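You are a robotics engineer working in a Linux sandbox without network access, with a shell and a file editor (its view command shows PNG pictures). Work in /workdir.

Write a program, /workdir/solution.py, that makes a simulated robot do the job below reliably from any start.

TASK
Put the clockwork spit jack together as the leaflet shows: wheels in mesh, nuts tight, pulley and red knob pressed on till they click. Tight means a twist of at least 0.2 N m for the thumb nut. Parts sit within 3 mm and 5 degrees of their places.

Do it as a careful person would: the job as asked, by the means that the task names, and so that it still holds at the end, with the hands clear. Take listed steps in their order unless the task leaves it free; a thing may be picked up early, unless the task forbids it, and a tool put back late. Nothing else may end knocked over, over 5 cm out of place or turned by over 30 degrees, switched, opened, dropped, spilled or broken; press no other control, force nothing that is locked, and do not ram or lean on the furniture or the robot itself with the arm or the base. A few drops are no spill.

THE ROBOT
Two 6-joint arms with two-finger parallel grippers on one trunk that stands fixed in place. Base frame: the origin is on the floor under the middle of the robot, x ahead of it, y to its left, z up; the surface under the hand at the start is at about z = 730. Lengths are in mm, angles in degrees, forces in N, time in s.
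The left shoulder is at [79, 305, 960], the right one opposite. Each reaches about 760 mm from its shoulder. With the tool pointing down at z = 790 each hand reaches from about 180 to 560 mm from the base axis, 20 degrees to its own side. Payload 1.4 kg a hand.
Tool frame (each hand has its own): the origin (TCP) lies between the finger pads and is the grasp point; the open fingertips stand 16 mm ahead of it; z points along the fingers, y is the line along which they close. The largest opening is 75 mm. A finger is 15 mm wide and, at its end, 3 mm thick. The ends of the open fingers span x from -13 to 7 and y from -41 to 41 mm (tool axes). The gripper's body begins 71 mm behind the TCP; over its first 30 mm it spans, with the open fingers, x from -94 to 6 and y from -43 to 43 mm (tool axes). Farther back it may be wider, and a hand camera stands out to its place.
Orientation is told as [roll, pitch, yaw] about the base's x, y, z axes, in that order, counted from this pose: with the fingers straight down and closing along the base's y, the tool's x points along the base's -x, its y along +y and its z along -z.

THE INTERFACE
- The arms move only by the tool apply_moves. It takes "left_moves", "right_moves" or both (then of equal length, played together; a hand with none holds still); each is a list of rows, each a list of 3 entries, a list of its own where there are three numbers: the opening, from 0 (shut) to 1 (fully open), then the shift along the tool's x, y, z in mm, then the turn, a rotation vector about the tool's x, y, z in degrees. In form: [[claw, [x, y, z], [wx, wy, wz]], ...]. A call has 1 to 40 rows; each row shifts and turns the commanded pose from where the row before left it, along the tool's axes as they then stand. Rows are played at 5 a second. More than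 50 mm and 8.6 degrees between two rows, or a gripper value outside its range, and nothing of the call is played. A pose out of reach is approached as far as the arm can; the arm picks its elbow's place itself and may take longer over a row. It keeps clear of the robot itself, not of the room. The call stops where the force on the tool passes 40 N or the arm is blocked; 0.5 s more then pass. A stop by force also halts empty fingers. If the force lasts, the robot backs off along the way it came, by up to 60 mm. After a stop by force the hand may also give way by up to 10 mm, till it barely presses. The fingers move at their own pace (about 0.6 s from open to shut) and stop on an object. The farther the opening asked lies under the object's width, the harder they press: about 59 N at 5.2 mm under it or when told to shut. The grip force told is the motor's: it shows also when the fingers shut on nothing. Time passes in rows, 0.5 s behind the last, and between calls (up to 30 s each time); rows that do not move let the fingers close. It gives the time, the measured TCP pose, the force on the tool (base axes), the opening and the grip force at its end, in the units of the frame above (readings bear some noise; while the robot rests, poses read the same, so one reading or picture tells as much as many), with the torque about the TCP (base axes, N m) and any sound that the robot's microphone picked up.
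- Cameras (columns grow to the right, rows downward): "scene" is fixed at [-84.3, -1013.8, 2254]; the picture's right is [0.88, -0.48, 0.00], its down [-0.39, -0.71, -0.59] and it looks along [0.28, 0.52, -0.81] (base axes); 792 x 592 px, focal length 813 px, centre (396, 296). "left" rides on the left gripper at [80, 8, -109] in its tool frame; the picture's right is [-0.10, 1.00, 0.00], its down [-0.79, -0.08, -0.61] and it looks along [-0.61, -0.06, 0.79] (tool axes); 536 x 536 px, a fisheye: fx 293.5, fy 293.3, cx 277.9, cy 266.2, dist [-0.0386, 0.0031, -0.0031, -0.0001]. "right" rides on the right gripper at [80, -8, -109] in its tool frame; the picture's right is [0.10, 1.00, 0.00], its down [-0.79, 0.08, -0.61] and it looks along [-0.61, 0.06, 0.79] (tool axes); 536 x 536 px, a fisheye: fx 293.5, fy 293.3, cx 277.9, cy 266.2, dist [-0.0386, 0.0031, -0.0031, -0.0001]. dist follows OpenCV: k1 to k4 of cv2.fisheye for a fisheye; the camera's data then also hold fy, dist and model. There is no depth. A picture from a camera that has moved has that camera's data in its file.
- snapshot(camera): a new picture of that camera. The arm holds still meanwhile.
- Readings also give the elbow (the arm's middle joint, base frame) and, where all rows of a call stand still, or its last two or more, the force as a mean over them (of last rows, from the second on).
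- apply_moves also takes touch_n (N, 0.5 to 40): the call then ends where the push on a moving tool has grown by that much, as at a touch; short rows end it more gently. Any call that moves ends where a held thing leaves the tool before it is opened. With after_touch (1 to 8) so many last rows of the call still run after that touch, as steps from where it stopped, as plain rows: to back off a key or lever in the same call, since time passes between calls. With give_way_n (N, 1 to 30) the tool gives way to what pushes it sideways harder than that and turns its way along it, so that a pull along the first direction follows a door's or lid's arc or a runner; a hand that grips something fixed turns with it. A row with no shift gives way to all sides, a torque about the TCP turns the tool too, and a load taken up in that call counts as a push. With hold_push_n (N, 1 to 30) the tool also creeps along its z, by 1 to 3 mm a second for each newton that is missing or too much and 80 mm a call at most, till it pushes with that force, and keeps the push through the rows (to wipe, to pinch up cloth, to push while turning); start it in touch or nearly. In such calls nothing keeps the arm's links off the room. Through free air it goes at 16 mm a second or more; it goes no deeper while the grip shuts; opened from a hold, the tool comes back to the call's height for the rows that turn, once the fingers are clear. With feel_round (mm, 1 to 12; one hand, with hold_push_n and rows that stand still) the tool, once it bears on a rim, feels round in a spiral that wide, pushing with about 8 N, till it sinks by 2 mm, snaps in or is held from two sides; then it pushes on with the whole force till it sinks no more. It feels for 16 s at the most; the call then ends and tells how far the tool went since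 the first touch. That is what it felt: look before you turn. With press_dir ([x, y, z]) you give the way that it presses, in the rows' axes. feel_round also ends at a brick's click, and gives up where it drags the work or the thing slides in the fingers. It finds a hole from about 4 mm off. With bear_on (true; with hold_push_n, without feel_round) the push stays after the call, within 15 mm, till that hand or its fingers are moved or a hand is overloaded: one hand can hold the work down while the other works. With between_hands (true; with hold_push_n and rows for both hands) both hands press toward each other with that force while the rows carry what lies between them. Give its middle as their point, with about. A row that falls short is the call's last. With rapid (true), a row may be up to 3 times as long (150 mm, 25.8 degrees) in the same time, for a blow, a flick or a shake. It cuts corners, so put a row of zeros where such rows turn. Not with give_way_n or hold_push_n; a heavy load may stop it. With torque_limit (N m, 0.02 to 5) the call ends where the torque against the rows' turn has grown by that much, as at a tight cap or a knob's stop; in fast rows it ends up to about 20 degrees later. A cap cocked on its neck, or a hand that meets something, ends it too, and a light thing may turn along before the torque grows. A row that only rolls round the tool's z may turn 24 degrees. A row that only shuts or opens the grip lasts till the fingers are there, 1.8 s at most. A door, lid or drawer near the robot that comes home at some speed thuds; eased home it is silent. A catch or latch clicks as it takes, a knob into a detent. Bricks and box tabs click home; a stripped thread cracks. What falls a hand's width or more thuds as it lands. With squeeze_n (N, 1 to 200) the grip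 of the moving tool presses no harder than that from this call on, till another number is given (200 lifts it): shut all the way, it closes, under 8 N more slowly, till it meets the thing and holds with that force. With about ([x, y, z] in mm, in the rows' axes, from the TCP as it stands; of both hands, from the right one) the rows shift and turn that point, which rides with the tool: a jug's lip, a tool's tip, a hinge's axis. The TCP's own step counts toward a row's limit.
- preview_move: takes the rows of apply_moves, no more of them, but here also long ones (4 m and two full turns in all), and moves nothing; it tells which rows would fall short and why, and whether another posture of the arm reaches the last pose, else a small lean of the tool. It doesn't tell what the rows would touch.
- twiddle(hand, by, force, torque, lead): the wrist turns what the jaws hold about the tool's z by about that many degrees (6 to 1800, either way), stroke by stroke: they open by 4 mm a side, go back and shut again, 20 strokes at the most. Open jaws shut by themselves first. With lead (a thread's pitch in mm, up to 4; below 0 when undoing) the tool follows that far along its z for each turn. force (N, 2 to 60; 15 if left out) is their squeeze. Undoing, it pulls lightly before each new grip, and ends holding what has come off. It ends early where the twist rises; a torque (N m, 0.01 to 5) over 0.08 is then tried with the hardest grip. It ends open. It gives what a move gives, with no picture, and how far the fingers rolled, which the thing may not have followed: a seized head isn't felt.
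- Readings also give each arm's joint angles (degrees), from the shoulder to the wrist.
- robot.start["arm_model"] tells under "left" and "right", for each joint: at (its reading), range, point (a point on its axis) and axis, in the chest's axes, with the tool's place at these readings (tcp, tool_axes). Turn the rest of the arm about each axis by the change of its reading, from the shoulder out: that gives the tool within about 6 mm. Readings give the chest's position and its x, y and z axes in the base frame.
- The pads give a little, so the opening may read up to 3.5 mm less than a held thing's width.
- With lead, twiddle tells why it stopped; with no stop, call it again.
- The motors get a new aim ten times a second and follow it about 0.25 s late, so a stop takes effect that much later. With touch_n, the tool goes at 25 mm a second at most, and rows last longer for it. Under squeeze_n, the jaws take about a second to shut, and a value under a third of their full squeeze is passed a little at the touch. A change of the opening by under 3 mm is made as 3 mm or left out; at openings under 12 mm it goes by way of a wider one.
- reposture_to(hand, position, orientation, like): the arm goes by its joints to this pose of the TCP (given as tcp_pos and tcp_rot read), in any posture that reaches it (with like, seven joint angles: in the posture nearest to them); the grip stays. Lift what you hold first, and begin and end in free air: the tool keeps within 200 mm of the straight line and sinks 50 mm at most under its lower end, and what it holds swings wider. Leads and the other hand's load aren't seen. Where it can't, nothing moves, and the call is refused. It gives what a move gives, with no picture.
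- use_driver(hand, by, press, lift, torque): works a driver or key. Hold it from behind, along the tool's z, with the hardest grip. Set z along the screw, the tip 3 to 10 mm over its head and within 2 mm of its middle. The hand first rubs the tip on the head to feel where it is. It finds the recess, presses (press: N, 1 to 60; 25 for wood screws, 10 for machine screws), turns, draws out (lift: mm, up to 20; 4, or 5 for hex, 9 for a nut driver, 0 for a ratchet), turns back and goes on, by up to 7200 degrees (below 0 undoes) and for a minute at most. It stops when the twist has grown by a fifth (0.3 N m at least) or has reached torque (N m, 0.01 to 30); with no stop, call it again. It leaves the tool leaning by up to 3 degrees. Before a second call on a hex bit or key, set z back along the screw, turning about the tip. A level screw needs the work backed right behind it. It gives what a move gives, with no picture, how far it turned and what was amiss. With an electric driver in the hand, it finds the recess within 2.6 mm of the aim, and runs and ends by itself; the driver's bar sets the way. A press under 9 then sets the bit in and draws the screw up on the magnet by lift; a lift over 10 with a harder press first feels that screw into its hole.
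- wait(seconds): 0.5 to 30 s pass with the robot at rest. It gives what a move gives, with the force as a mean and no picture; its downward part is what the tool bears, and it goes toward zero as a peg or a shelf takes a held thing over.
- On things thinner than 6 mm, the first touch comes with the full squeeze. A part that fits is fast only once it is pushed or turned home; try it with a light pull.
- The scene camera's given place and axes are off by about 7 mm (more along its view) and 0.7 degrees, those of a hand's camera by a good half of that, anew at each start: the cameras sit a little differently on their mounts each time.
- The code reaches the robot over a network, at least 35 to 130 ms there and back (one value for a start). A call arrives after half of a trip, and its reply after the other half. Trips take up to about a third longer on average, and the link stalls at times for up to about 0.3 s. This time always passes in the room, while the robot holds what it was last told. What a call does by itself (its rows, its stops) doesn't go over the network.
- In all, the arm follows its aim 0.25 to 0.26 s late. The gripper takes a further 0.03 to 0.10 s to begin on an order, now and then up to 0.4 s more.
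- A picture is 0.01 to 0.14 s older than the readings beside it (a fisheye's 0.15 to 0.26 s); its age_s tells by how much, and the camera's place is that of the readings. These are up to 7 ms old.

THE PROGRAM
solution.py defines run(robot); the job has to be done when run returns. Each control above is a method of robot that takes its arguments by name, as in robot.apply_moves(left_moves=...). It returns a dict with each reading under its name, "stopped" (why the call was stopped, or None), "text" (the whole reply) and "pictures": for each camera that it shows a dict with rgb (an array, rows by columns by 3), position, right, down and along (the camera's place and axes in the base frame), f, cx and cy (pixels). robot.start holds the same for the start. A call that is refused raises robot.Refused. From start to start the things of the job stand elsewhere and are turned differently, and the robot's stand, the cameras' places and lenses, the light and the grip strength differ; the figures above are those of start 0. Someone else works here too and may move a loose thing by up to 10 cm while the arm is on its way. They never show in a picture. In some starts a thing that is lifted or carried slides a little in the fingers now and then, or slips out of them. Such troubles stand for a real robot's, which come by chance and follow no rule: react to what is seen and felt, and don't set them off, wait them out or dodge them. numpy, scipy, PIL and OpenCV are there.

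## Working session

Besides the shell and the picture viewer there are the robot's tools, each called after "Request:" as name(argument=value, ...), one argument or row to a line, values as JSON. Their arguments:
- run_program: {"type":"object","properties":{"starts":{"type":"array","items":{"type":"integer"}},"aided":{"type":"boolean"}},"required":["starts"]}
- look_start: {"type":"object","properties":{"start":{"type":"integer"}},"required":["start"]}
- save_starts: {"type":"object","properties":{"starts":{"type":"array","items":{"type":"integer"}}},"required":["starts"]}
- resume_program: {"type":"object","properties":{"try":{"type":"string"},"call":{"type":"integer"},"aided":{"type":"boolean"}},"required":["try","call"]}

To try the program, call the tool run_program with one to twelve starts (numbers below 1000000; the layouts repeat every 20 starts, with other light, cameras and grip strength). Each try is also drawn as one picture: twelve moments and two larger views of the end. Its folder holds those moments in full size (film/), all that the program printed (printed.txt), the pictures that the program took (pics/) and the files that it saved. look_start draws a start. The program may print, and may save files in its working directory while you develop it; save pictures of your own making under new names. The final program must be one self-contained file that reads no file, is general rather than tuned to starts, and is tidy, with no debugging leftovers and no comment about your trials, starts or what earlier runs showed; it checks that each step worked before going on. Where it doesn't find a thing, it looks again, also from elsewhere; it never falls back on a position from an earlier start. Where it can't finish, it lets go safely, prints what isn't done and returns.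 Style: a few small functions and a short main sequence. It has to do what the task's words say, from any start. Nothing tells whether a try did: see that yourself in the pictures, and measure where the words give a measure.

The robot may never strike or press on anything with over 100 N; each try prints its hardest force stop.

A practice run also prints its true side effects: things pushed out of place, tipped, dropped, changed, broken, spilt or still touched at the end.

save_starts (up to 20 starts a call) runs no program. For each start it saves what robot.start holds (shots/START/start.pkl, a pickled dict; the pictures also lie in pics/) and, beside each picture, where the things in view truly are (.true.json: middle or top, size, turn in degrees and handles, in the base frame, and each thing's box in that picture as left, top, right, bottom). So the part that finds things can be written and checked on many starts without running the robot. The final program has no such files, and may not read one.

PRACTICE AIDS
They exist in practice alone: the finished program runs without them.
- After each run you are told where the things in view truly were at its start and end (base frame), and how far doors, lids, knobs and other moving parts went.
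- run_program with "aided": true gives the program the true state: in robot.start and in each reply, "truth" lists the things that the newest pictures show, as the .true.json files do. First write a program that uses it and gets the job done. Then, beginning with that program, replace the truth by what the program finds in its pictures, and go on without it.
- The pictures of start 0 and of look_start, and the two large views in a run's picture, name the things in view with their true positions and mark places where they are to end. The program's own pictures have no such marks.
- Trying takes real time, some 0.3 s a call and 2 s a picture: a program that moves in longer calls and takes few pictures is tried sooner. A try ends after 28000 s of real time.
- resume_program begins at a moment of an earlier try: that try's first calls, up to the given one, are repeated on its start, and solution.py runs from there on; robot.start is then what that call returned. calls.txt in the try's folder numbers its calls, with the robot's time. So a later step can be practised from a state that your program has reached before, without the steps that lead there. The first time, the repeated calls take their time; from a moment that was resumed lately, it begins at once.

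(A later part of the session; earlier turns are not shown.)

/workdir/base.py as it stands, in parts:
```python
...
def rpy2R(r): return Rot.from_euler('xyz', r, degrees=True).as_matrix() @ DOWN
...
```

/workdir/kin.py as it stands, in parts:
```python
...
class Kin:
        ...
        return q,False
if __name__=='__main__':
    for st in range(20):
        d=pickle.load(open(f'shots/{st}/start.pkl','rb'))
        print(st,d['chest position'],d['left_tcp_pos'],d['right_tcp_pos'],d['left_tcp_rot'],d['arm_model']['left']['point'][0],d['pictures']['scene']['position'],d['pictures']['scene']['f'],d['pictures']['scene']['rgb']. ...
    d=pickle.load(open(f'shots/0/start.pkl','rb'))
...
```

Request:
run_program(
  starts=[3,12,2],
  aided=true,
)

```text
start 3: the program ran to its end; ended at 198 s after 182 calls; force stops 0; side effects: none; picture: runs/006_start3/film.png
truly, at the start (base frame, mm): jack frame middle [506.0, -23.0, 790.0], turned -90.0 degrees; spring barrel middle [519.0, 151.0, 769.0], turned 139.0 degrees; large wheel middle [443.0, 257.0, 777.0], turned -45.0 degrees; small wheel middle [444.0, 337.0, 769.0], turned -180.0 degrees; fan fly middle [542.0, 409.0, 769.0], turned -144.0 degrees; steel pillar middle [519.0, 352.0, 770.0], turned -171.0 degrees; steel pillar middle [563.0, 225.0, 770.0], turned 158.0 degrees; steel pillar middle [326.0, 278.0, 737.0], turned -88.0 degrees; brass bridge middle [534.0, -349.0, 776.0], turned -90.0 degrees; ratchet middle [356.0, 337.0, 741.0], turned -74.0 degrees; steel pawl middle [385.0, 407.0, 746.0], turned -30.0 degrees; winding key middle [379.0, -233.0, 763.0], turned -82.0 degrees; bronze bell middle [389.0, -47.0, 757.0], turned 131.0 degrees; thumb nut middle [455.0, -371.0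, 749.0], turned -10.0 degrees; thumb nut middle [380.0, 52.0, 749.0], turned 75.0 degrees; thumb nut middle [453.0, -499.0, 737.0], turned -103.0 degrees
truly, at the end (base frame, mm): jack frame middle [506.0, -23.0, 790.0], turned -90.0 degrees; spring barrel middle [519.0, 151.0, 769.0], turned 139.0 degrees; large wheel middle [443.0, 257.0, 777.0], turned -45.0 degrees; small wheel middle [444.0, 337.0, 769.0], turned -180.0 degrees; fan fly middle [542.0, 409.0, 769.0], turned -144.0 degrees; steel pillar middle [519.0, 352.0, 770.0], turned -171.0 degrees; steel pillar middle [563.0, 225.0, 770.0], turned 158.0 degrees; steel pillar middle [326.0, 278.0, 737.0], turned -88.0 degrees; brass bridge middle [534.0, -349.0, 776.0], turned -90.0 degrees; ratchet middle [356.0, 337.0, 741.0], turned -74.0 degrees; steel pawl middle [385.0, 407.0, 746.0], turned -30.0 degrees; winding key middle [379.0, -233.0, 763.0], turned -82.0 degrees; bronze bell middle [389.0, -47.0, 757.0], turned 131.0 degrees; thumb nut middle [455.0, -371.0, 749.0], turned -10.0 degrees; thumb nut middle [380.0, 52.0, 749.0], turned 75.0 degrees; thumb nut middle [453.0, -499.0, 737.0], turned -103.0 degrees
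left cmd [250 480 950] [ 0.  0. 20.] got [248.3 476.4 950.6] [0.3, 0.6, 20.3] F [-2.5 -3.4 -1.4] None [-39.6, 6.6, 0.0, 104.4, 69.5, 90.4, -19.3] [] 2.6
right cmd [ 250 -480  950] [  0.   0. -20.] got [ 245.3 -477.6  950.3] [-0.1, 0.2, -19.2] F [-0.8  1.  -1.2] None [-40.1, 6.0, 0.0, 105.0, 69.1, 90.2, -20.9] [] 97.7

start 12: the program ran to its end; ended at 191 s after 182 calls; force stops 0; side effects: none; picture: runs/006_start12/film.png
truly, at the start (base frame, mm): jack frame middle [506.0, 77.0, 790.0], turned -90.0 degrees; spring barrel middle [551.0, 268.0, 769.0], turned -80.0 degrees; large wheel middle [389.0, 194.0, 777.0], turned -172.0 degrees; small wheel middle [477.0, 421.0, 769.0], turned 8.0 degrees; fan fly middle [541.0, 470.0, 769.0], turned -167.0 degrees; steel pillar middle [384.0, 297.0, 770.0], turned -72.0 degrees; steel pillar middle [413.0, 548.0, 737.0], turned -1.0 degrees; steel pillar middle [555.0, 512.0, 770.0], turned -9.0 degrees; brass bridge middle [534.0, -249.0, 776.0], turned -90.0 degrees; ratchet middle [391.0, 97.0, 746.0], turned -155.0 degrees; steel pawl middle [533.0, 422.0, 746.0], turned -47.0 degrees; winding key middle [445.0, -361.0, 763.0], turned 160.0 degrees; bronze bell middle [413.0, -108.0, 757.0], turned 85.0 degrees; thumb nut middle [359.0, -14.0, 740.0], turned -73.0 degrees; thumb nut middle [384.0, -174.0, 749.0], turned -150.0 degrees; thumb nut middle [397.0, 44.0, 749.0], turned 72.0 degrees
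truly, at the end (base frame, mm): jack frame middle [506.0, 77.0, 790.0], turned -90.0 degrees; spring barrel middle [551.0, 268.0, 769.0], turned -80.0 degrees; large wheel middle [389.0, 194.0, 777.0], turned -172.0 degrees; small wheel middle [477.0, 421.0, 769.0], turned 8.0 degrees; fan fly middle [541.0, 470.0, 769.0], turned -167.0 degrees; steel pillar middle [384.0, 297.0, 770.0], turned -72.0 degrees; steel pillar middle [413.0, 548.0, 737.0], turned -1.0 degrees; steel pillar middle [555.0, 512.0, 770.0], turned -9.0 degrees; brass bridge middle [534.0, -249.0, 776.0], turned -90.0 degrees; ratchet middle [391.0, 97.0, 746.0], turned -155.0 degrees; steel pawl middle [533.0, 422.0, 746.0], turned -47.0 degrees; winding key middle [445.0, -361.0, 763.0], turned 160.0 degrees; bronze bell middle [413.0, -108.0, 757.0], turned 85.0 degrees; thumb nut middle [359.0, -14.0, 740.0], turned -73.0 degrees; thumb nut middle [384.0, -174.0, 749.0], turned -150.0 degrees; thumb nut middle [397.0, 44.0, 749.0], turned 72.0 degrees
left cmd [250 480 950] [ 0.  0. 20.] got [250.9 480.9 952.1] [0.5, -0.3, 19.3] F [-0.3  0.3  0.8] None [-39.8, 6.8, 0.0, 103.7, 69.1, 90.4, -20.6] [] 1.2
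right cmd [ 250 -480  950] [  0.   0. -20.] got [ 251.9 -479.   947.3] [0.2, -0.2, -19.9] F [-0.9  0.5 -0.7] None [-39.9, 7.2, 0.0, 104.4, 68.3, 89.7, -20.0] [] 98.3

start 2: the program ran to its end; ended at 188 s after 182 calls; force stops 0; side effects: none; picture: runs/006_start2/film.png
truly, at the start (base frame, mm): jack frame middle [556.0, 27.0, 790.0], turned -90.0 degrees; spring barrel middle [616.0, 216.0, 769.0], turned -46.0 degrees; large wheel middle [519.0, 297.0, 777.0], turned -90.0 degrees; small wheel middle [420.0, 345.0, 769.0], turned -72.0 degrees; fan fly middle [461.0, 243.0, 769.0], turned -71.0 degrees; steel pillar middle [456.0, 93.0, 770.0], turned -90.0 degrees; steel pillar middle [609.0, 309.0, 770.0], turned -137.0 degrees; steel pillar middle [385.0, 248.0, 737.0], turned 93.0 degrees; brass bridge middle [584.0, -299.0, 776.0], turned -90.0 degrees; ratchet middle [422.0, 462.0, 746.0], turned 139.0 degrees; steel pawl middle [426.0, 61.0, 746.0], turned 9.0 degrees; winding key middle [467.0, -297.0, 763.0], turned -143.0 degrees; bronze bell middle [516.0, -143.0, 757.0], turned -90.0 degrees; thumb nut middle [407.0, 1.0, 740.0], turned 162.0 degrees; thumb nut middle [411.0, -421.0, 740.0], turned 48.0 degrees; thumb nut middle [444.0, -196.0, 751.0], turned 160.0 degrees
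truly, at the end (base frame, mm): jack frame middle [556.0, 27.0, 790.0], turned -90.0 degrees; spring barrel middle [616.0, 216.0, 769.0], turned -46.0 degrees; large wheel middle [519.0, 297.0, 777.0], turned -90.0 degrees; small wheel middle [420.0, 345.0, 769.0], turned -72.0 degrees; fan fly middle [461.0, 243.0, 769.0], turned -71.0 degrees; steel pillar middle [456.0, 93.0, 770.0], turned -90.0 degrees; steel pillar middle [609.0, 309.0, 770.0], turned -137.0 degrees; steel pillar middle [385.0, 248.0, 737.0], turned 93.0 degrees; brass bridge middle [584.0, -299.0, 776.0], turned -90.0 degrees; ratchet middle [422.0, 462.0, 746.0], turned 139.0 degrees; steel pawl middle [426.0, 61.0, 746.0], turned 9.0 degrees; winding key middle [467.0, -297.0, 763.0], turned -143.0 degrees; bronze bell middle [516.0, -143.0, 757.0], turned -90.0 degrees; thumb nut middle [407.0, 1.0, 740.0], turned 162.0 degrees; thumb nut middle [411.0, -421.0, 740.0], turned 48.0 degrees; thumb nut middle [444.0, -196.0, 751.0], turned 160.0 degrees
left cmd [250 480 950] [ 0.  0. 20.] got [251.3 480.  954. ] [0.2, -0.4, 19.2] F [0.7 0.3 1.9] None [-39.8, 6.7, 0.0, 103.3, 69.5, 90.1, -20.6] [] 1.2
right cmd [ 250 -480  950] [  0.   0. -20.] got [ 249.8 -479.4  949.4] [0.2, -0.1, -20.4] F [-1.2  2.2 -2. ] None [-40.2, 6.9, 0.0, 104.2, 68.8, 89.8, -19.8] [] 98.9
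```

```bash
cd /workdir; lscpu | grep -E "Model name|Flags" | cut -c1-1500 | tr ' ' '\n' | grep -E "avx|amx|Intel|AMD|EPYC|Xeon" | tr '\n' ' '; df -h . | tail -1; cat > ba.py <<'E'
import sys,pickle,numpy as np,cv2
from kin import *
import scipy.sparse as sp, scipy.sparse.linalg as spl
np.set_printoptions(precision=2,suppress=True,linewidth=200)
def bearings(pic,uv):
    m=(uv-[pic['cx'],pic['cy']])/[pic['f'],pic['fy']]; rd=np.linalg.norm(m,axis=-1); th=rd.copy(); k=pic['dist']
    for _ in range(8):
        t2=th*th; th=rd/(1+t2*(k[0]+t2*(k[1]+t2*(k[2]+t2*k[3]))))
    return np.concatenate([m*(np.sin(th)/np.maximum(rd,1e-9))[...,None],np.cos(th)[...,None]],-1)
def camR(pic):
    u,_,v=np.linalg.svd(np.array([pic['right'],pic['down'],pic['along']]).T); return u@v
if __name__=='__main__':
    run=sys.argv[1]
    start,log=pickle.load(open(run+'/log.pkl','rb'))
    pics=[r['pictures'][s] for s,q,r in log]; sides=[s for s,q,r in log]
    masks={}
    for s in ('left','right'):
        st=np.array([p['rgb'].max(2) for p,ss in zip(pics,sides) if ss==s]); m=(np.percentile(st,85,axis=0)>135).astype(np.uint8)
        masks[s]=cv2.erode(m,np.ones((13,13),np.uint8))
    cv2.imwrite('v/mask.png',np.hstack([masks['left'],masks['right']])*255)
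    sift=cv2.SIFT_create(contrastThreshold=0.02,enable_precise_upscale=True)
    F=[]
    for p,s in zip(pics,sides):
        kp,de=sift.detectAndCompute(cv2.cvtColor(p['rgb'],cv2.COLOR_RGB2GRAY),masks[s])
        uv=np.array([k.pt for k in kp]); de=np.sqrt(de/de.sum(1,keepdims=True)); F.append((uv,de,bearings(p,uv+0.5),np.array([k.size for k in kp])))
    C=np.array([p['position'] for p in pics]); R=np.array([camR(p) for p in pics])
    par={}
    def find(a):
        while par.setdefault(a,a)!=a: a=par[a]
        return a
    for i in range(len(pics)):
        for j in range(i):
            S=F[i][1]@F[j][1].T; b=S.argmax(1); s1=S.max(1); mut=S.argmax(0)[b]==np.arange(len(b)); S[np.arange(len(b)),b]=0; s2=S.max(1)
            ok=mut&((1-s1)<0.5*(1-s2))&(F[i][2][:,2]>0.4)&(F[j][2][b,2]>0.4); a=np.nonzero(ok)[0]; b=b[a]
            if len(a)<20: continue
            E,inl=cv2.findEssentialMat(F[i][2][a,:2]/F[i][2][a,2:],F[j][2][b,:2]/F[j][2][b,2:],np.eye(3),cv2.RANSAC,0.999,0.003)
            if inl is None or inl.sum()<15: continue
            for x,y in zip(a[inl.ravel()>0],b[inl.ravel()>0]): par[find((i,x))]=find((j,y))
    tr={}
    for a in list(par): tr.setdefault(find(a),[]).append(a)
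    X=[];obs=[]
    for t in tr.values():
        if len(t)<4 or len({i for i,_ in t})<len(t): continue
        d=np.array([R[i]@F[i][2][k] for i,k in t]); c=C[[i for i,_ in t]]
        P=np.eye(3)-d[:,:,None]*d[:,None,:]; x=np.linalg.solve(P.sum(0),np.einsum('nij,nj->i',P,c))
        v=x-c; 
        if np.linalg.eigvalsh(P.mean(0))[0]<0.02 or ((v*d).sum(1)/np.linalg.norm(v,axis=1)).min()<0.985: continue
        for i,k in t: obs.append((i,len(X),*F[i][2][k]))
        X.append(x)
    X=np.array(X); obs=np.array(obs); ci=obs[:,0].astype(int); pi=obs[:,1].astype(int); B=obs[:,2:]
    print(len(X),len(obs),np.bincount(ci))
    C0=C.copy();R0=R.copy(); n=len(C)
    e1=np.cross(B,[0,1,0.]); e1/=np.linalg.norm(e1,axis=1)[:,None]; T=np.stack([e1,np.cross(B,e1)],1)
    for it in range(40):
        v=X[pi]-C[ci]; L=np.linalg.norm(v,axis=1); u=v/L[:,None]; Tw=np.einsum('nab,ncb->nac',T,R[ci])
        r=np.einsum('nac,nc->na',Tw,u)*293
        Jx=(Tw-(r/293)[:,:,None]*u[:,None,:])/L[:,None,None]*293; Jw=np.cross(Tw,u[:,None,:])*293
        s=max(0.5,10*0.7**it); w=1/np.sqrt(1+(r**2).sum(1)/s**2)
        vals=np.concatenate([-Jx,Jw,Jx],2)*w[:,None,None]
        cols=np.concatenate([ci[:,None]*6+np.arange(6),6*n+pi[:,None]*3+np.arange(3)],1)
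        Jm=sp.csr_matrix((vals.ravel(),(np.repeat(np.arange(2*len(r)),9),np.repeat(cols,2,0).ravel())),shape=(2*len(r),6*n+X.size))
        pw=np.r_[np.tile([1e-4]*3+[1]*3,n),np.full(X.size,1e-7)]
        pr=np.r_[np.c_[C-C0,Rot.from_matrix(R@R0.transpose(0,2,1)).as_rotvec()].ravel(),np.zeros(X.size)]
        d=-spl.spsolve((Jm.T@Jm+sp.diags(pw)).tocsc(),Jm.T@(r*w[:,None]).ravel()+pw*pr)
        dc=d[:6*n].reshape(n,6); C=C+dc[:,:3]; R=Rot.from_rotvec(dc[:,3:]).as_matrix()@R; X=X+d[6*n:].reshape(-1,3)
    print('median res',np.median(np.linalg.norm(r,axis=1)))
    pickle.dump((C,R,X,ci,pi,B,np.linalg.norm(r,axis=1)),open(run+'/ba.pkl','wb'))
    for i in range(0,n,6): print(sides[i],C[i]-C0[i],np.degrees(Rot.from_matrix(R[i]@R0[i].T).as_rotvec()))
E
time python3 ba.py runs/006_start3
```

```text
/dev/vda        252G  1.8G   80G   3% /
1300 15828 [277 235 283 200 298 204 339 301 339 284 406 220 291 274 386 321 209 250 229 250 278 334 152 120 202 115 112 372 317  57 298 155 139 272 331 319 375 293 257 237 211 299 274 337 284 207  60 147 224
 349 411 385 381 390 330 162 264 326 163 293]
median res 0.24157024541797242
right [-3.87  1.03 -0.69] [-1.93 -1.1   0.48]
right [-3.15 -4.76 -1.6 ] [-2.33 -0.92  0.39]
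right [-1.77  0.12 -2.76] [-2.07 -1.33  0.37]
right [-1.74 -1.5   1.96] [-1.82 -1.24  0.55]
right [-2.49 -1.26 -0.25] [-1.48 -0.84  0.55]
left [ 2.59  1.94 -0.27] [1.87 2.83 2.42]
left [ 1.71 -0.64 -3.43] [1.46 2.48 2.19]
left [-0.27  4.38 -0.46] [3.04 3.15 2.43]
left [-1.46  4.77  3.26] [3.48 2.39 2.3 ]
left [ 1.61  1.01 -1.94] [2.4  2.27 2.44]bash: lscpu: command not found

real	0m56.521s
user	1m17.464s
sys	0m1.583s
```

```bash
cd /workdir; python3 - <<'E'
import pickle
from ba import *
s,l=pickle.load(open('runs/006_start3/log.pkl','rb')); print(l[0][2].keys(), l[0][2]['text'])
for side in ('left','right'):
  o=[];Rs=[]
  for st in range(20):
    d=pickle.load(open(f'shots/{st}/start.pkl','rb')); k=Kin(d['arm_model'][side]); pic=d['pictures'][side]; Rt=rpy2R(d[side+'_tcp_rot'])
    o.append(Rt.T@(pic['position']-d[side+'_tcp_pos'])); Rs.append(Rt.T@camR(pic))
  np.set_printoptions(precision=4)
  print(np.mean(o,0),np.std(o,0),np.mean(Rs,0),np.std(Rs,0).max())
E
python3 - <<'E'
s=open('/workdir/errm.py').read()
a=s.index("        k=K[s]; p=np.array"); b=s.index("    for d in D:")
s=s[:a]+"        D.append([s,qc,0,0,0,0,r['pictures'][s]])\n    M={s:(rpy2R(start[s+'_tcp_rot']).T@(start['pictures'][s]['position']-start[s+'_tcp_pos']),rpy2R(start[s+'_tcp_rot']).T@camR(start['pictures'][s])) for s in K}\n"+s[b:]
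s=s.replace("    if run==sys.argv[1]: print(M)\n","")
open('/workdir/errm.py','w').write(s)
E
python3 errm.py runs/006_start3 runs/006_start12 runs/006_start2
```

```text
dict_keys(['stopped', 'text', 'taken', 'truth', 'pictures']) taken
[  80.1002    7.7659 -108.2921] [0.2788 0.284  0.2563] [[-0.0969 -0.7871 -0.6091]
 [ 0.9953 -0.0767 -0.0592]
 [-0.0001 -0.612   0.7909]] 0.0010256754815465377
[  80.3401   -7.7892 -109.4178] [1.0215 1.083  0.2133] [[ 0.0977 -0.7871 -0.6091]
 [ 0.9952  0.0772  0.06  ]
 [-0.0002 -0.612   0.7908]] 0.0010099152728878923
runs/006_start3 (0, 0, 0) rms [0.66 0.83 0.72 0.13 0.11 0.16] gauge [ -7.93  11.01 -15.05   0.32   1.71   1.62   3.24]
   off [ 0.81  0.74  0.92 -0.37  0.62 -0.88] mount [ 1.65 -0.15 -2.68 -0.07 -0.11 -0.75]
   off [-0.84  1.17 -0.08  3.59  0.9   1.09] mount [ 3.24  0.54 -1.96 -0.17  0.64 -1.85]
runs/006_start3 (1, 0, 0) rms [0.63 0.82 0.64 0.07 0.09 0.15] gauge [ -9.65  11.21 -14.12   0.34   1.9    1.63   3.16]
runs/006_start3 (1, 1, 0) rms [0.63 0.82 0.64 0.06 0.09 0.15] gauge [ -9.74  11.1  -14.34   0.33   1.92   1.62   3.15]
runs/006_start3 (1, 1, 1) rms [0.51 0.6  0.52 0.05 0.08 0.09] gauge [ -9.51  11.41 -13.46   0.38   1.82   1.62   2.88]
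   off [ 0.9   0.04  0.21 -0.01  0.58 -0.74] mount [ 1.86 -0.1  -1.36 -0.06 -0.12 -0.75] 
      comp [0.   0.05 0.04 0.26 0.27 0.03] gs [ 0.    0.04  0.21 -0.01  0.06  0.36] dir [-0.17 -0.05 -0.   -0.   -0.07 -0.04]
   off [-0.8   0.17 -0.06  1.9   0.9   1.22] mount [ 3.06  0.42 -0.62 -0.18  0.58 -1.74] 
      comp [ 0.    0.06 -0.03  0.49  0.76  0.02] gs [ 0.    0.17 -0.06  1.9   0.09  0.16] dir [-0.19 -0.06  0.01  0.03 -0.04 -0.02]
runs/006_start12 (0, 0, 0) rms [0.71 0.93 0.56 0.1  0.11 0.16] gauge [ 6.59 -5.21 -6.98  0.53  0.23  0.94  2.67]
   off [-1.63  1.16  0.43  0.59 -1.18 -3.37] mount [-4.12 -0.89 -4.15 -0.27 -0.09 -0.96]
   off [ 1.26  1.01  0.31 -2.47  0.69 -1.45] mount [  2.93   1.48 -11.73   0.15   0.62  -1.37]
runs/006_start12 (1, 0, 0) rms [0.61 0.89 0.5  0.07 0.1  0.16] gauge [ 4.9  -4.9  -6.25  0.53  0.4   0.97  2.56]
runs/006_start12 (1, 1, 0) rms [0.62 0.88 0.5  0.07 0.09 0.16] gauge [ 4.85 -4.97 -6.47  0.53  0.41  0.97  2.56]
runs/006_start12 (1, 1, 1) rms [0.5  0.54 0.41 0.05 0.08 0.11] gauge [ 5.63 -4.23 -5.71  0.53  0.39  1.01  2.27]
   off [-1.54  0.52 -0.23  0.35 -1.29 -3.28] mount [-5.02 -0.77 -4.66 -0.25 -0.12 -1.03] 
      comp [-0.    0.03  0.09  0.27  0.57  0.04] gs [-0.    0.52 -0.23  0.35  0.06  0.04] dir [-0.21 -0.05 -0.02  0.02 -0.06 -0.03]
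   off [ 1.23  0.17  0.45 -1.15  0.61 -1.39] mount [  2.79   1.42 -10.79   0.13   0.63  -1.34] 
      comp [-0.    0.06 -0.14  0.44  0.27 -0.  ] gs [ 0.    0.17  0.45 -1.16  0.06  0.2 ] dir [-0.19 -0.04 -0.01  0.   -0.06  0.01]
runs/006_start2 (0, 0, 0) rms [0.57 0.91 0.6  0.11 0.12 0.17] gauge [-4.79  5.2  -7.66  0.05  1.19  1.32  1.93]
   off [ 0.72  1.13 -0.03  1.19  0.59 -3.13] mount [-0.88 -0.49 -2.42  0.01 -0.24 -1.95]
   off [-0.43  0.92  0.13  2.3  -0.2  -1.09] mount [-2.67  0.68 -5.2   0.16 -0.07 -0.72]
runs/006_start2 (1, 0, 0) rms [0.54 0.9  0.57 0.08 0.09 0.16] gauge [-6.2   4.86 -7.76  0.    1.4   1.3   1.9 ]
runs/006_start2 (1, 1, 0) rms [0.54 0.91 0.58 0.08 0.08 0.16] gauge [-6.27  4.91 -7.81  0.01  1.41  1.31  1.9 ]
runs/006_start2 (1, 1, 1) rms [0.37 0.52 0.44 0.07 0.07 0.07] gauge [-5.88  4.49 -7.76  0.12  1.32  1.31  1.79]
   off [ 0.65  0.19  0.47  0.53  0.48 -3.13] mount [ 0.07 -0.54 -0.69 -0.02 -0.19 -1.95] 
      comp [-0.    0.04 -0.15  0.43  0.71  0.01] gs [-0.    0.19  0.47  0.53  0.01  0.29] dir [-0.2  -0.06 -0.03 -0.02 -0.06 -0.07]
   off [-0.22  0.21 -0.38  1.27 -0.13 -0.92] mount [-2.92  0.56 -3.54  0.16 -0.11 -0.66] 
      comp [ 0.    0.04  0.13  0.22 -0.17  0.02] gs [ 0.    0.21 -0.38  1.27  0.14  0.27] dir [-0.2  -0.06  0.03  0.03 -0.07 -0.02]
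```

```bash
cd /workdir; cat > meas.py <<'E'
import sys
from ba import *
def proj(pic,C,R,X):
    v=(X-C)@R; r=np.hypot(v[...,0],v[...,1]); th=np.arctan2(r,v[...,2]); t2=th*th; k=pic['dist']
    s=th*(1+t2*(k[0]+t2*(k[1]+t2*(k[2]+t2*k[3]))))/np.maximum(r,1e-9)
    return np.stack([v[...,0]*s*pic['f']+pic['cx']-0.5,v[...,1]*s*pic['fy']+pic['cy']-0.5],-1)
def load(run,g):
    start,log=pickle.load(open(run+'/log.pkl','rb')); C,R,X,ci,pi,B,res=pickle.load(open(run+'/ba.pkl','rb'))
    G=Rot.from_rotvec(g[3:6],degrees=True).as_matrix(); T=lambda P:(P-[500,0,800])@G.T*(1+g[6]/100)+[500,0,800]+g[:3]
    pics=[r['pictures'][s] for s,q,r in log]; m=cv2.imread('v/mask.png',0)
    good=np.bincount(ci,minlength=len(C))>100
    return [dict(p,C=c,R=G@r,mask=m[:,:536] if l[0]=='left' else m[:,536:],side=l[0]) for p,c,r,l,gd in zip(pics,T(C),R,log,good) if gd],T(X)
def sweep(V,P):
    S=[]
    for v in V:
        uv=proj(v,v['C'],v['R'],P).astype(np.float32); im=cv2.remap(v['rgb'],uv,None,cv2.INTER_LINEAR).astype(np.float32)
        im[cv2.remap(v['mask'],uv,None,cv2.INTER_NEAREST)==0]=np.nan; S.append(im)
    return np.nan_to_num(np.nanmedian(S,0)).astype(np.uint8)
if __name__=='__main__':
    V,X=load('runs/006_start3',np.array([-9.51,11.41,-13.46,0.38,1.82,1.62,2.88]))
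    t=X[(X[:,0]<640)&(X[:,2]<770)&(X[:,2]>700)]; print(np.histogram(t[:,2],np.arange(720,770,2)))
    out=[]
    for z in (750,800,825):
        yy,xx=np.meshgrid(-23+130-np.arange(780)/3,506+80-np.arange(480)/3)
        out.append(sweep(V[::2],np.stack([xx,yy,xx*0+z],-1)))
    cv2.imwrite('v/m.png',np.hstack(out[:2])[...,::-1])
E
python3 meas.py 2>/dev/null
```

```text
(array([ 1,  4,  1,  0,  3,  9,  4, 21, 17, 21, 16, 20,  8,  3, 23,  9,  8,  5,  2,  2,  2,  2,  0,  0]), array([720, 722, 724, 726, 728, 730, 732, 734, 736, 738, 740, 742, 744, 746, 748, 750, 752, 754, 756, 758, 760, 762, 764, 766, 768]))
```

View /workdir/v/m.png

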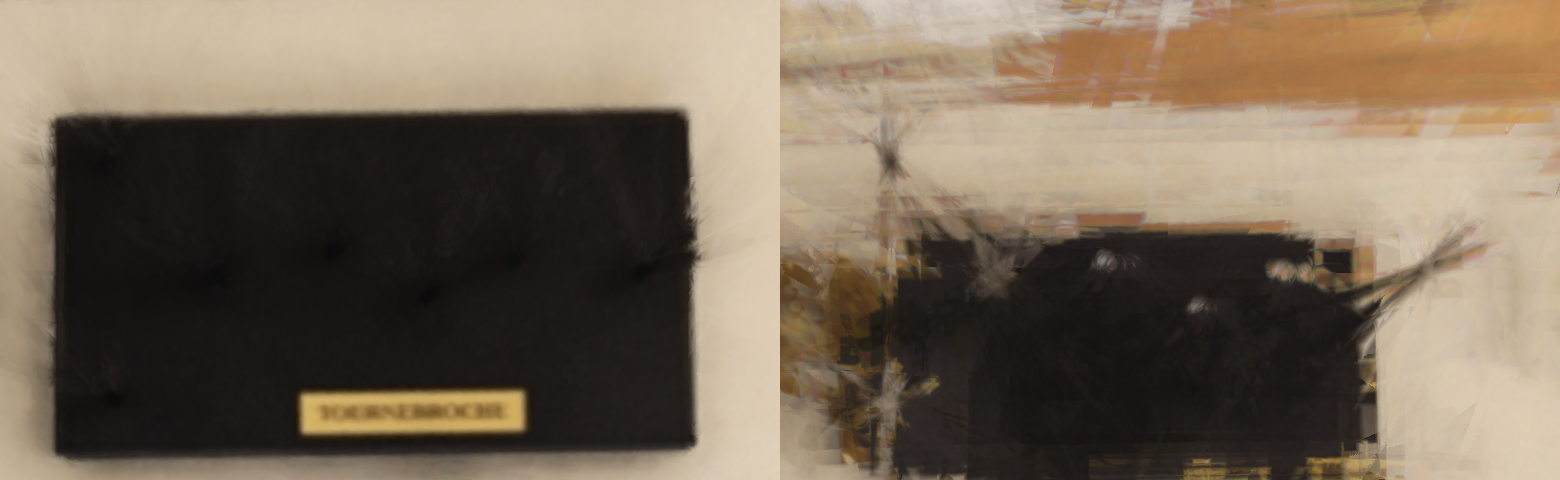

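```bash
cd /workdir
mkdir -p src; cat > src/10_geometry.py <<'E'
# ---------------------------------------------------------------- geometry

UP = np.array([0.0, 0.0, 1.0])


def unit(v):
    return v / np.maximum(np.linalg.norm(v, axis=-1, keepdims=True), 1e-12)


def turn(axis, degrees=1.0):
    """Rotation matrix for the rotation vector axis * degrees."""
    return cv2.Rodrigues(np.radians(np.asarray(axis, float) * degrees))[0]


def turn_of(R):
    """Rotation vector of a matrix, in degrees."""
    return Rotation.from_matrix(R[:3, :3]).as_rotvec(degrees=True)


def pose(p=(0, 0, 0), R=None):
    T = np.eye(4)
    T[:3, 3] = p
    if R is not None:
        T[:3, :3] = R
    return T


def inverse(T):
    return pose(-T[:3, :3].T @ T[:3, 3], T[:3, :3].T)


def carry(T, points):
    return np.asarray(points, float) @ T[:3, :3].T + T[:3, 3]


def nudged(T, step, about=None):
    """T shifted by step[:3] (mm) and turned by step[3:] (degrees) about a point, all in outer axes."""
    about = T[:3, 3] if about is None else about
    R = turn(step[3:])
    return pose(about + step[:3] + R @ (T[:3, 3] - about), R @ T[:3, :3])


def gap(A, B):
    """The step that takes pose B to pose A."""
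    return np.r_[A[:3, 3] - B[:3, 3], turn_of(A[:3, :3] @ B[:3, :3].T)]


def swing(a, b):
    """The least rotation that takes direction a to direction b."""
    axis = np.cross(a, b)
    angle = np.degrees(np.arctan2(np.linalg.norm(axis), a @ b))
    return turn(unit(axis if np.linalg.norm(axis) > 1e-9 else np.cross(a, [0.6, 0.8, 0.0])), angle)


def angle_between(a, b):
    return np.degrees(np.arccos(np.clip(unit(a) @ unit(b), -1, 1)))


def heading(v):
    return np.degrees(np.arctan2(v[1], v[0]))


def wrap(angle, period=360.0):
    return (angle + period / 2) % period - period / 2
E
cat > src/20_shapes.py <<'E'
# ---------------------------------------------------------------- shapes of things

class Shape:
    """A rigid thing: edges that a camera may see, and convex solids that hide what lies behind them."""

    def __init__(self, *pieces):
        self.edges = np.concatenate([p[0] for p in pieces])    # start, end and the normals of both faces
        self.sharp = np.concatenate([p[1] for p in pieces])
        solids = [s for p in pieces for s in p[2]]
        self.planes = np.concatenate([planes for planes, _ in solids])
        self.first = np.cumsum([0] + [len(planes) for planes, _ in solids[:-1]])
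        self.stuff = np.array([stuff for _, stuff in solids])
        self.corners = self.edges[:, 0]
        self.middle = (self.corners.min(0) + self.corners.max(0)) / 2
        self.radius = np.linalg.norm(self.corners - self.middle, axis=1).max()

    def outline(self, T, eye, spacing):
        """Points and directions along the edges that face the eye, about one to each spacing."""
        a, b, n1, n2 = self.edges.transpose(1, 0, 2)
        look = carry(inverse(T), eye) - a
        one, two = (look * n1).sum(1) > 0, (look * n2).sum(1) > 0
        shown = (one != two) | (self.sharp & one)
        a, step = a[shown], (b - a)[shown]
        ends = np.cumsum(np.linalg.norm(np.cross(step, unit(look[shown])), axis=1))
        at = np.arange(spacing / 2, ends[-1], spacing)
        i = np.searchsorted(ends, at)
        share = 1 - (ends[i] - at) / np.diff(np.r_[0, ends])[i]
        return carry(T, a[i] + step[i] * share[:, None]), unit(step[i]) @ T[:3, :3].T

    def cast(self, T, eye, rays):
        """How far each ray from the eye goes till it meets the thing (inf if never), and the stuff it meets."""
        eye, rays = carry(inverse(T), eye), rays @ T[:3, :3]
        depth, stuff = np.full(len(rays), np.inf), np.full(len(rays), -1)
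        near = np.linalg.norm(np.cross(rays, self.middle - eye), axis=1) < self.radius
        if near.any():
            rate = (self.planes[:, :3] @ rays[near].T).astype(np.float32) + np.float32(1e-9)
            reach = (self.planes[:, 3] - self.planes[:, :3] @ eye).astype(np.float32)[:, None] / rate
            enter = np.maximum.reduceat(np.where(rate < 0, reach, 0), self.first)
            leave = np.minimum.reduceat(np.where(rate > 0, reach, np.inf), self.first)
            enter[enter >= leave] = np.inf
            depth[near] = enter.min(0)
            stuff[near] = np.where(np.isfinite(depth[near]), self.stuff[enter.argmin(0)], -1)
        return depth, stuff


def stack(rings, stuff, solid=True):
    """A piece whose skin runs through rings of points, from below to above, each counter-clockwise."""
    rings = np.asarray(rings, float)
    beside = np.roll(rings, -1, 1)
    sides = unit(np.cross(beside[1:] - rings[:-1], rings[1:] - beside[:-1]))
    lids = [unit(np.cross(r, np.roll(r, -1, 0)).sum(0)) for r in rings]
    faces = np.concatenate([[np.tile(-lids[0], (rings.shape[1], 1))], sides, [np.tile(lids[-1], (rings.shape[1], 1))]])
    edges = np.concatenate([np.stack([rings, beside, faces[:-1], faces[1:]], 2).reshape(-1, 4, 3),
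                            np.stack([rings[:-1], rings[1:], np.roll(sides, 1, 1), sides], 2).reshape(-1, 4, 3)])
    solids = []
    for k in range(len(sides) if solid else 0):
        if (rings[k + 1].mean(0) - rings[k].mean(0)) @ lids[k] > 0.05:
            normals = np.vstack([sides[k], -lids[k], lids[k + 1]])
            solids.append((np.c_[normals, (rings[k:k + 2].reshape(-1, 3) @ normals.T).max(0)], stuff))
    return edges, (edges[:, 2] * edges[:, 3]).sum(1) < 0.6, solids


def lathe(profile, stuff, at=(0, 0), T=np.eye(4), sides=20, solid=True):
    """A round piece about an upright axis; the profile lists radius, height, radius, height and so on."""
    angles = (np.arange(sides) + 0.5) * 2 * np.pi / sides
    ring = np.c_[np.cos(angles), np.sin(angles), 0 * angles] / np.cos(np.pi / sides) ** 0.7
    return stack([carry(T, ring * r + [*at, z]) for r, z in np.reshape(profile, (-1, 2))], stuff, solid)


def slab(polygon, low, high, stuff, T=np.eye(4)):
    return stack([carry(T, [[x, y, z] for x, y in polygon]) for z in (low, high)], stuff)


def block(x0, x1, y0, y1, low, high, stuff, T=np.eye(4)):
    return slab([(x0, y0), (x1, y0), (x1, y1), (x0, y1)], low, high, stuff, T)


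def hole(radius, z, at=(0, 0), T=np.eye(4), facing=1):
    """The rim of a bore in a face that looks up (facing 1) or down (-1)."""
    edges = lathe([radius, z, radius, z + 1], 0, at, T)[0][:20].copy()
    edges[:, 2:] = facing * T[:3, 2]
    return edges, np.ones(20, bool), []
E
cat > dev.py <<'E'
import glob,pickle,sys,json,time
import numpy as np,cv2
from scipy.spatial.transform import Rotation
np.set_printoptions(precision=2,suppress=True,linewidth=200)
for f in sorted(glob.glob('/workdir/src/[1-6]*.py')): exec(compile(open(f).read(),f,'exec'))
E
python3 - <<'E'
import sys; sys.path.insert(0,'/workdir')
from meas import *
import os; os.chdir('/workdir')
V,X=load('runs/006_start3',np.array([-9.51,11.41,-13.46,0.38,1.82,1.62,2.88]))
# pick the views closest to the frame and low
d=[np.linalg.norm(v['C']-[506,-23,790]) for v in V]
idx=np.argsort(d)[:4]; print(idx,np.array(d)[idx])
out=[]
for i in idx:
    v=V[i]; c=np.array([506,-23,790.]); z=c-v['C']; L=np.linalg.norm(z); z/=L; x=np.cross(z,[0,0,1]); x/=np.linalg.norm(x); y=np.cross(z,x)
    a,b=np.meshgrid((np.arange(900)-450)/3.3,(np.arange(560)-280)/3.3)
    uv=proj(v,v['C'],v['R'],c+a[...,None]*x+b[...,None]*y).astype(np.float32)
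    im=cv2.remap(v['rgb'],uv,None,cv2.INTER_CUBIC); out.append((255*(im/255)**0.7).astype(np.uint8))
cv2.imwrite('v/m.png',np.vstack([np.hstack(out[:2]),np.hstack(out[2:])])[...,::-1])
E
```

```text
[ 6 46  7 17] [161.69 184.08 216.68 216.69]
```

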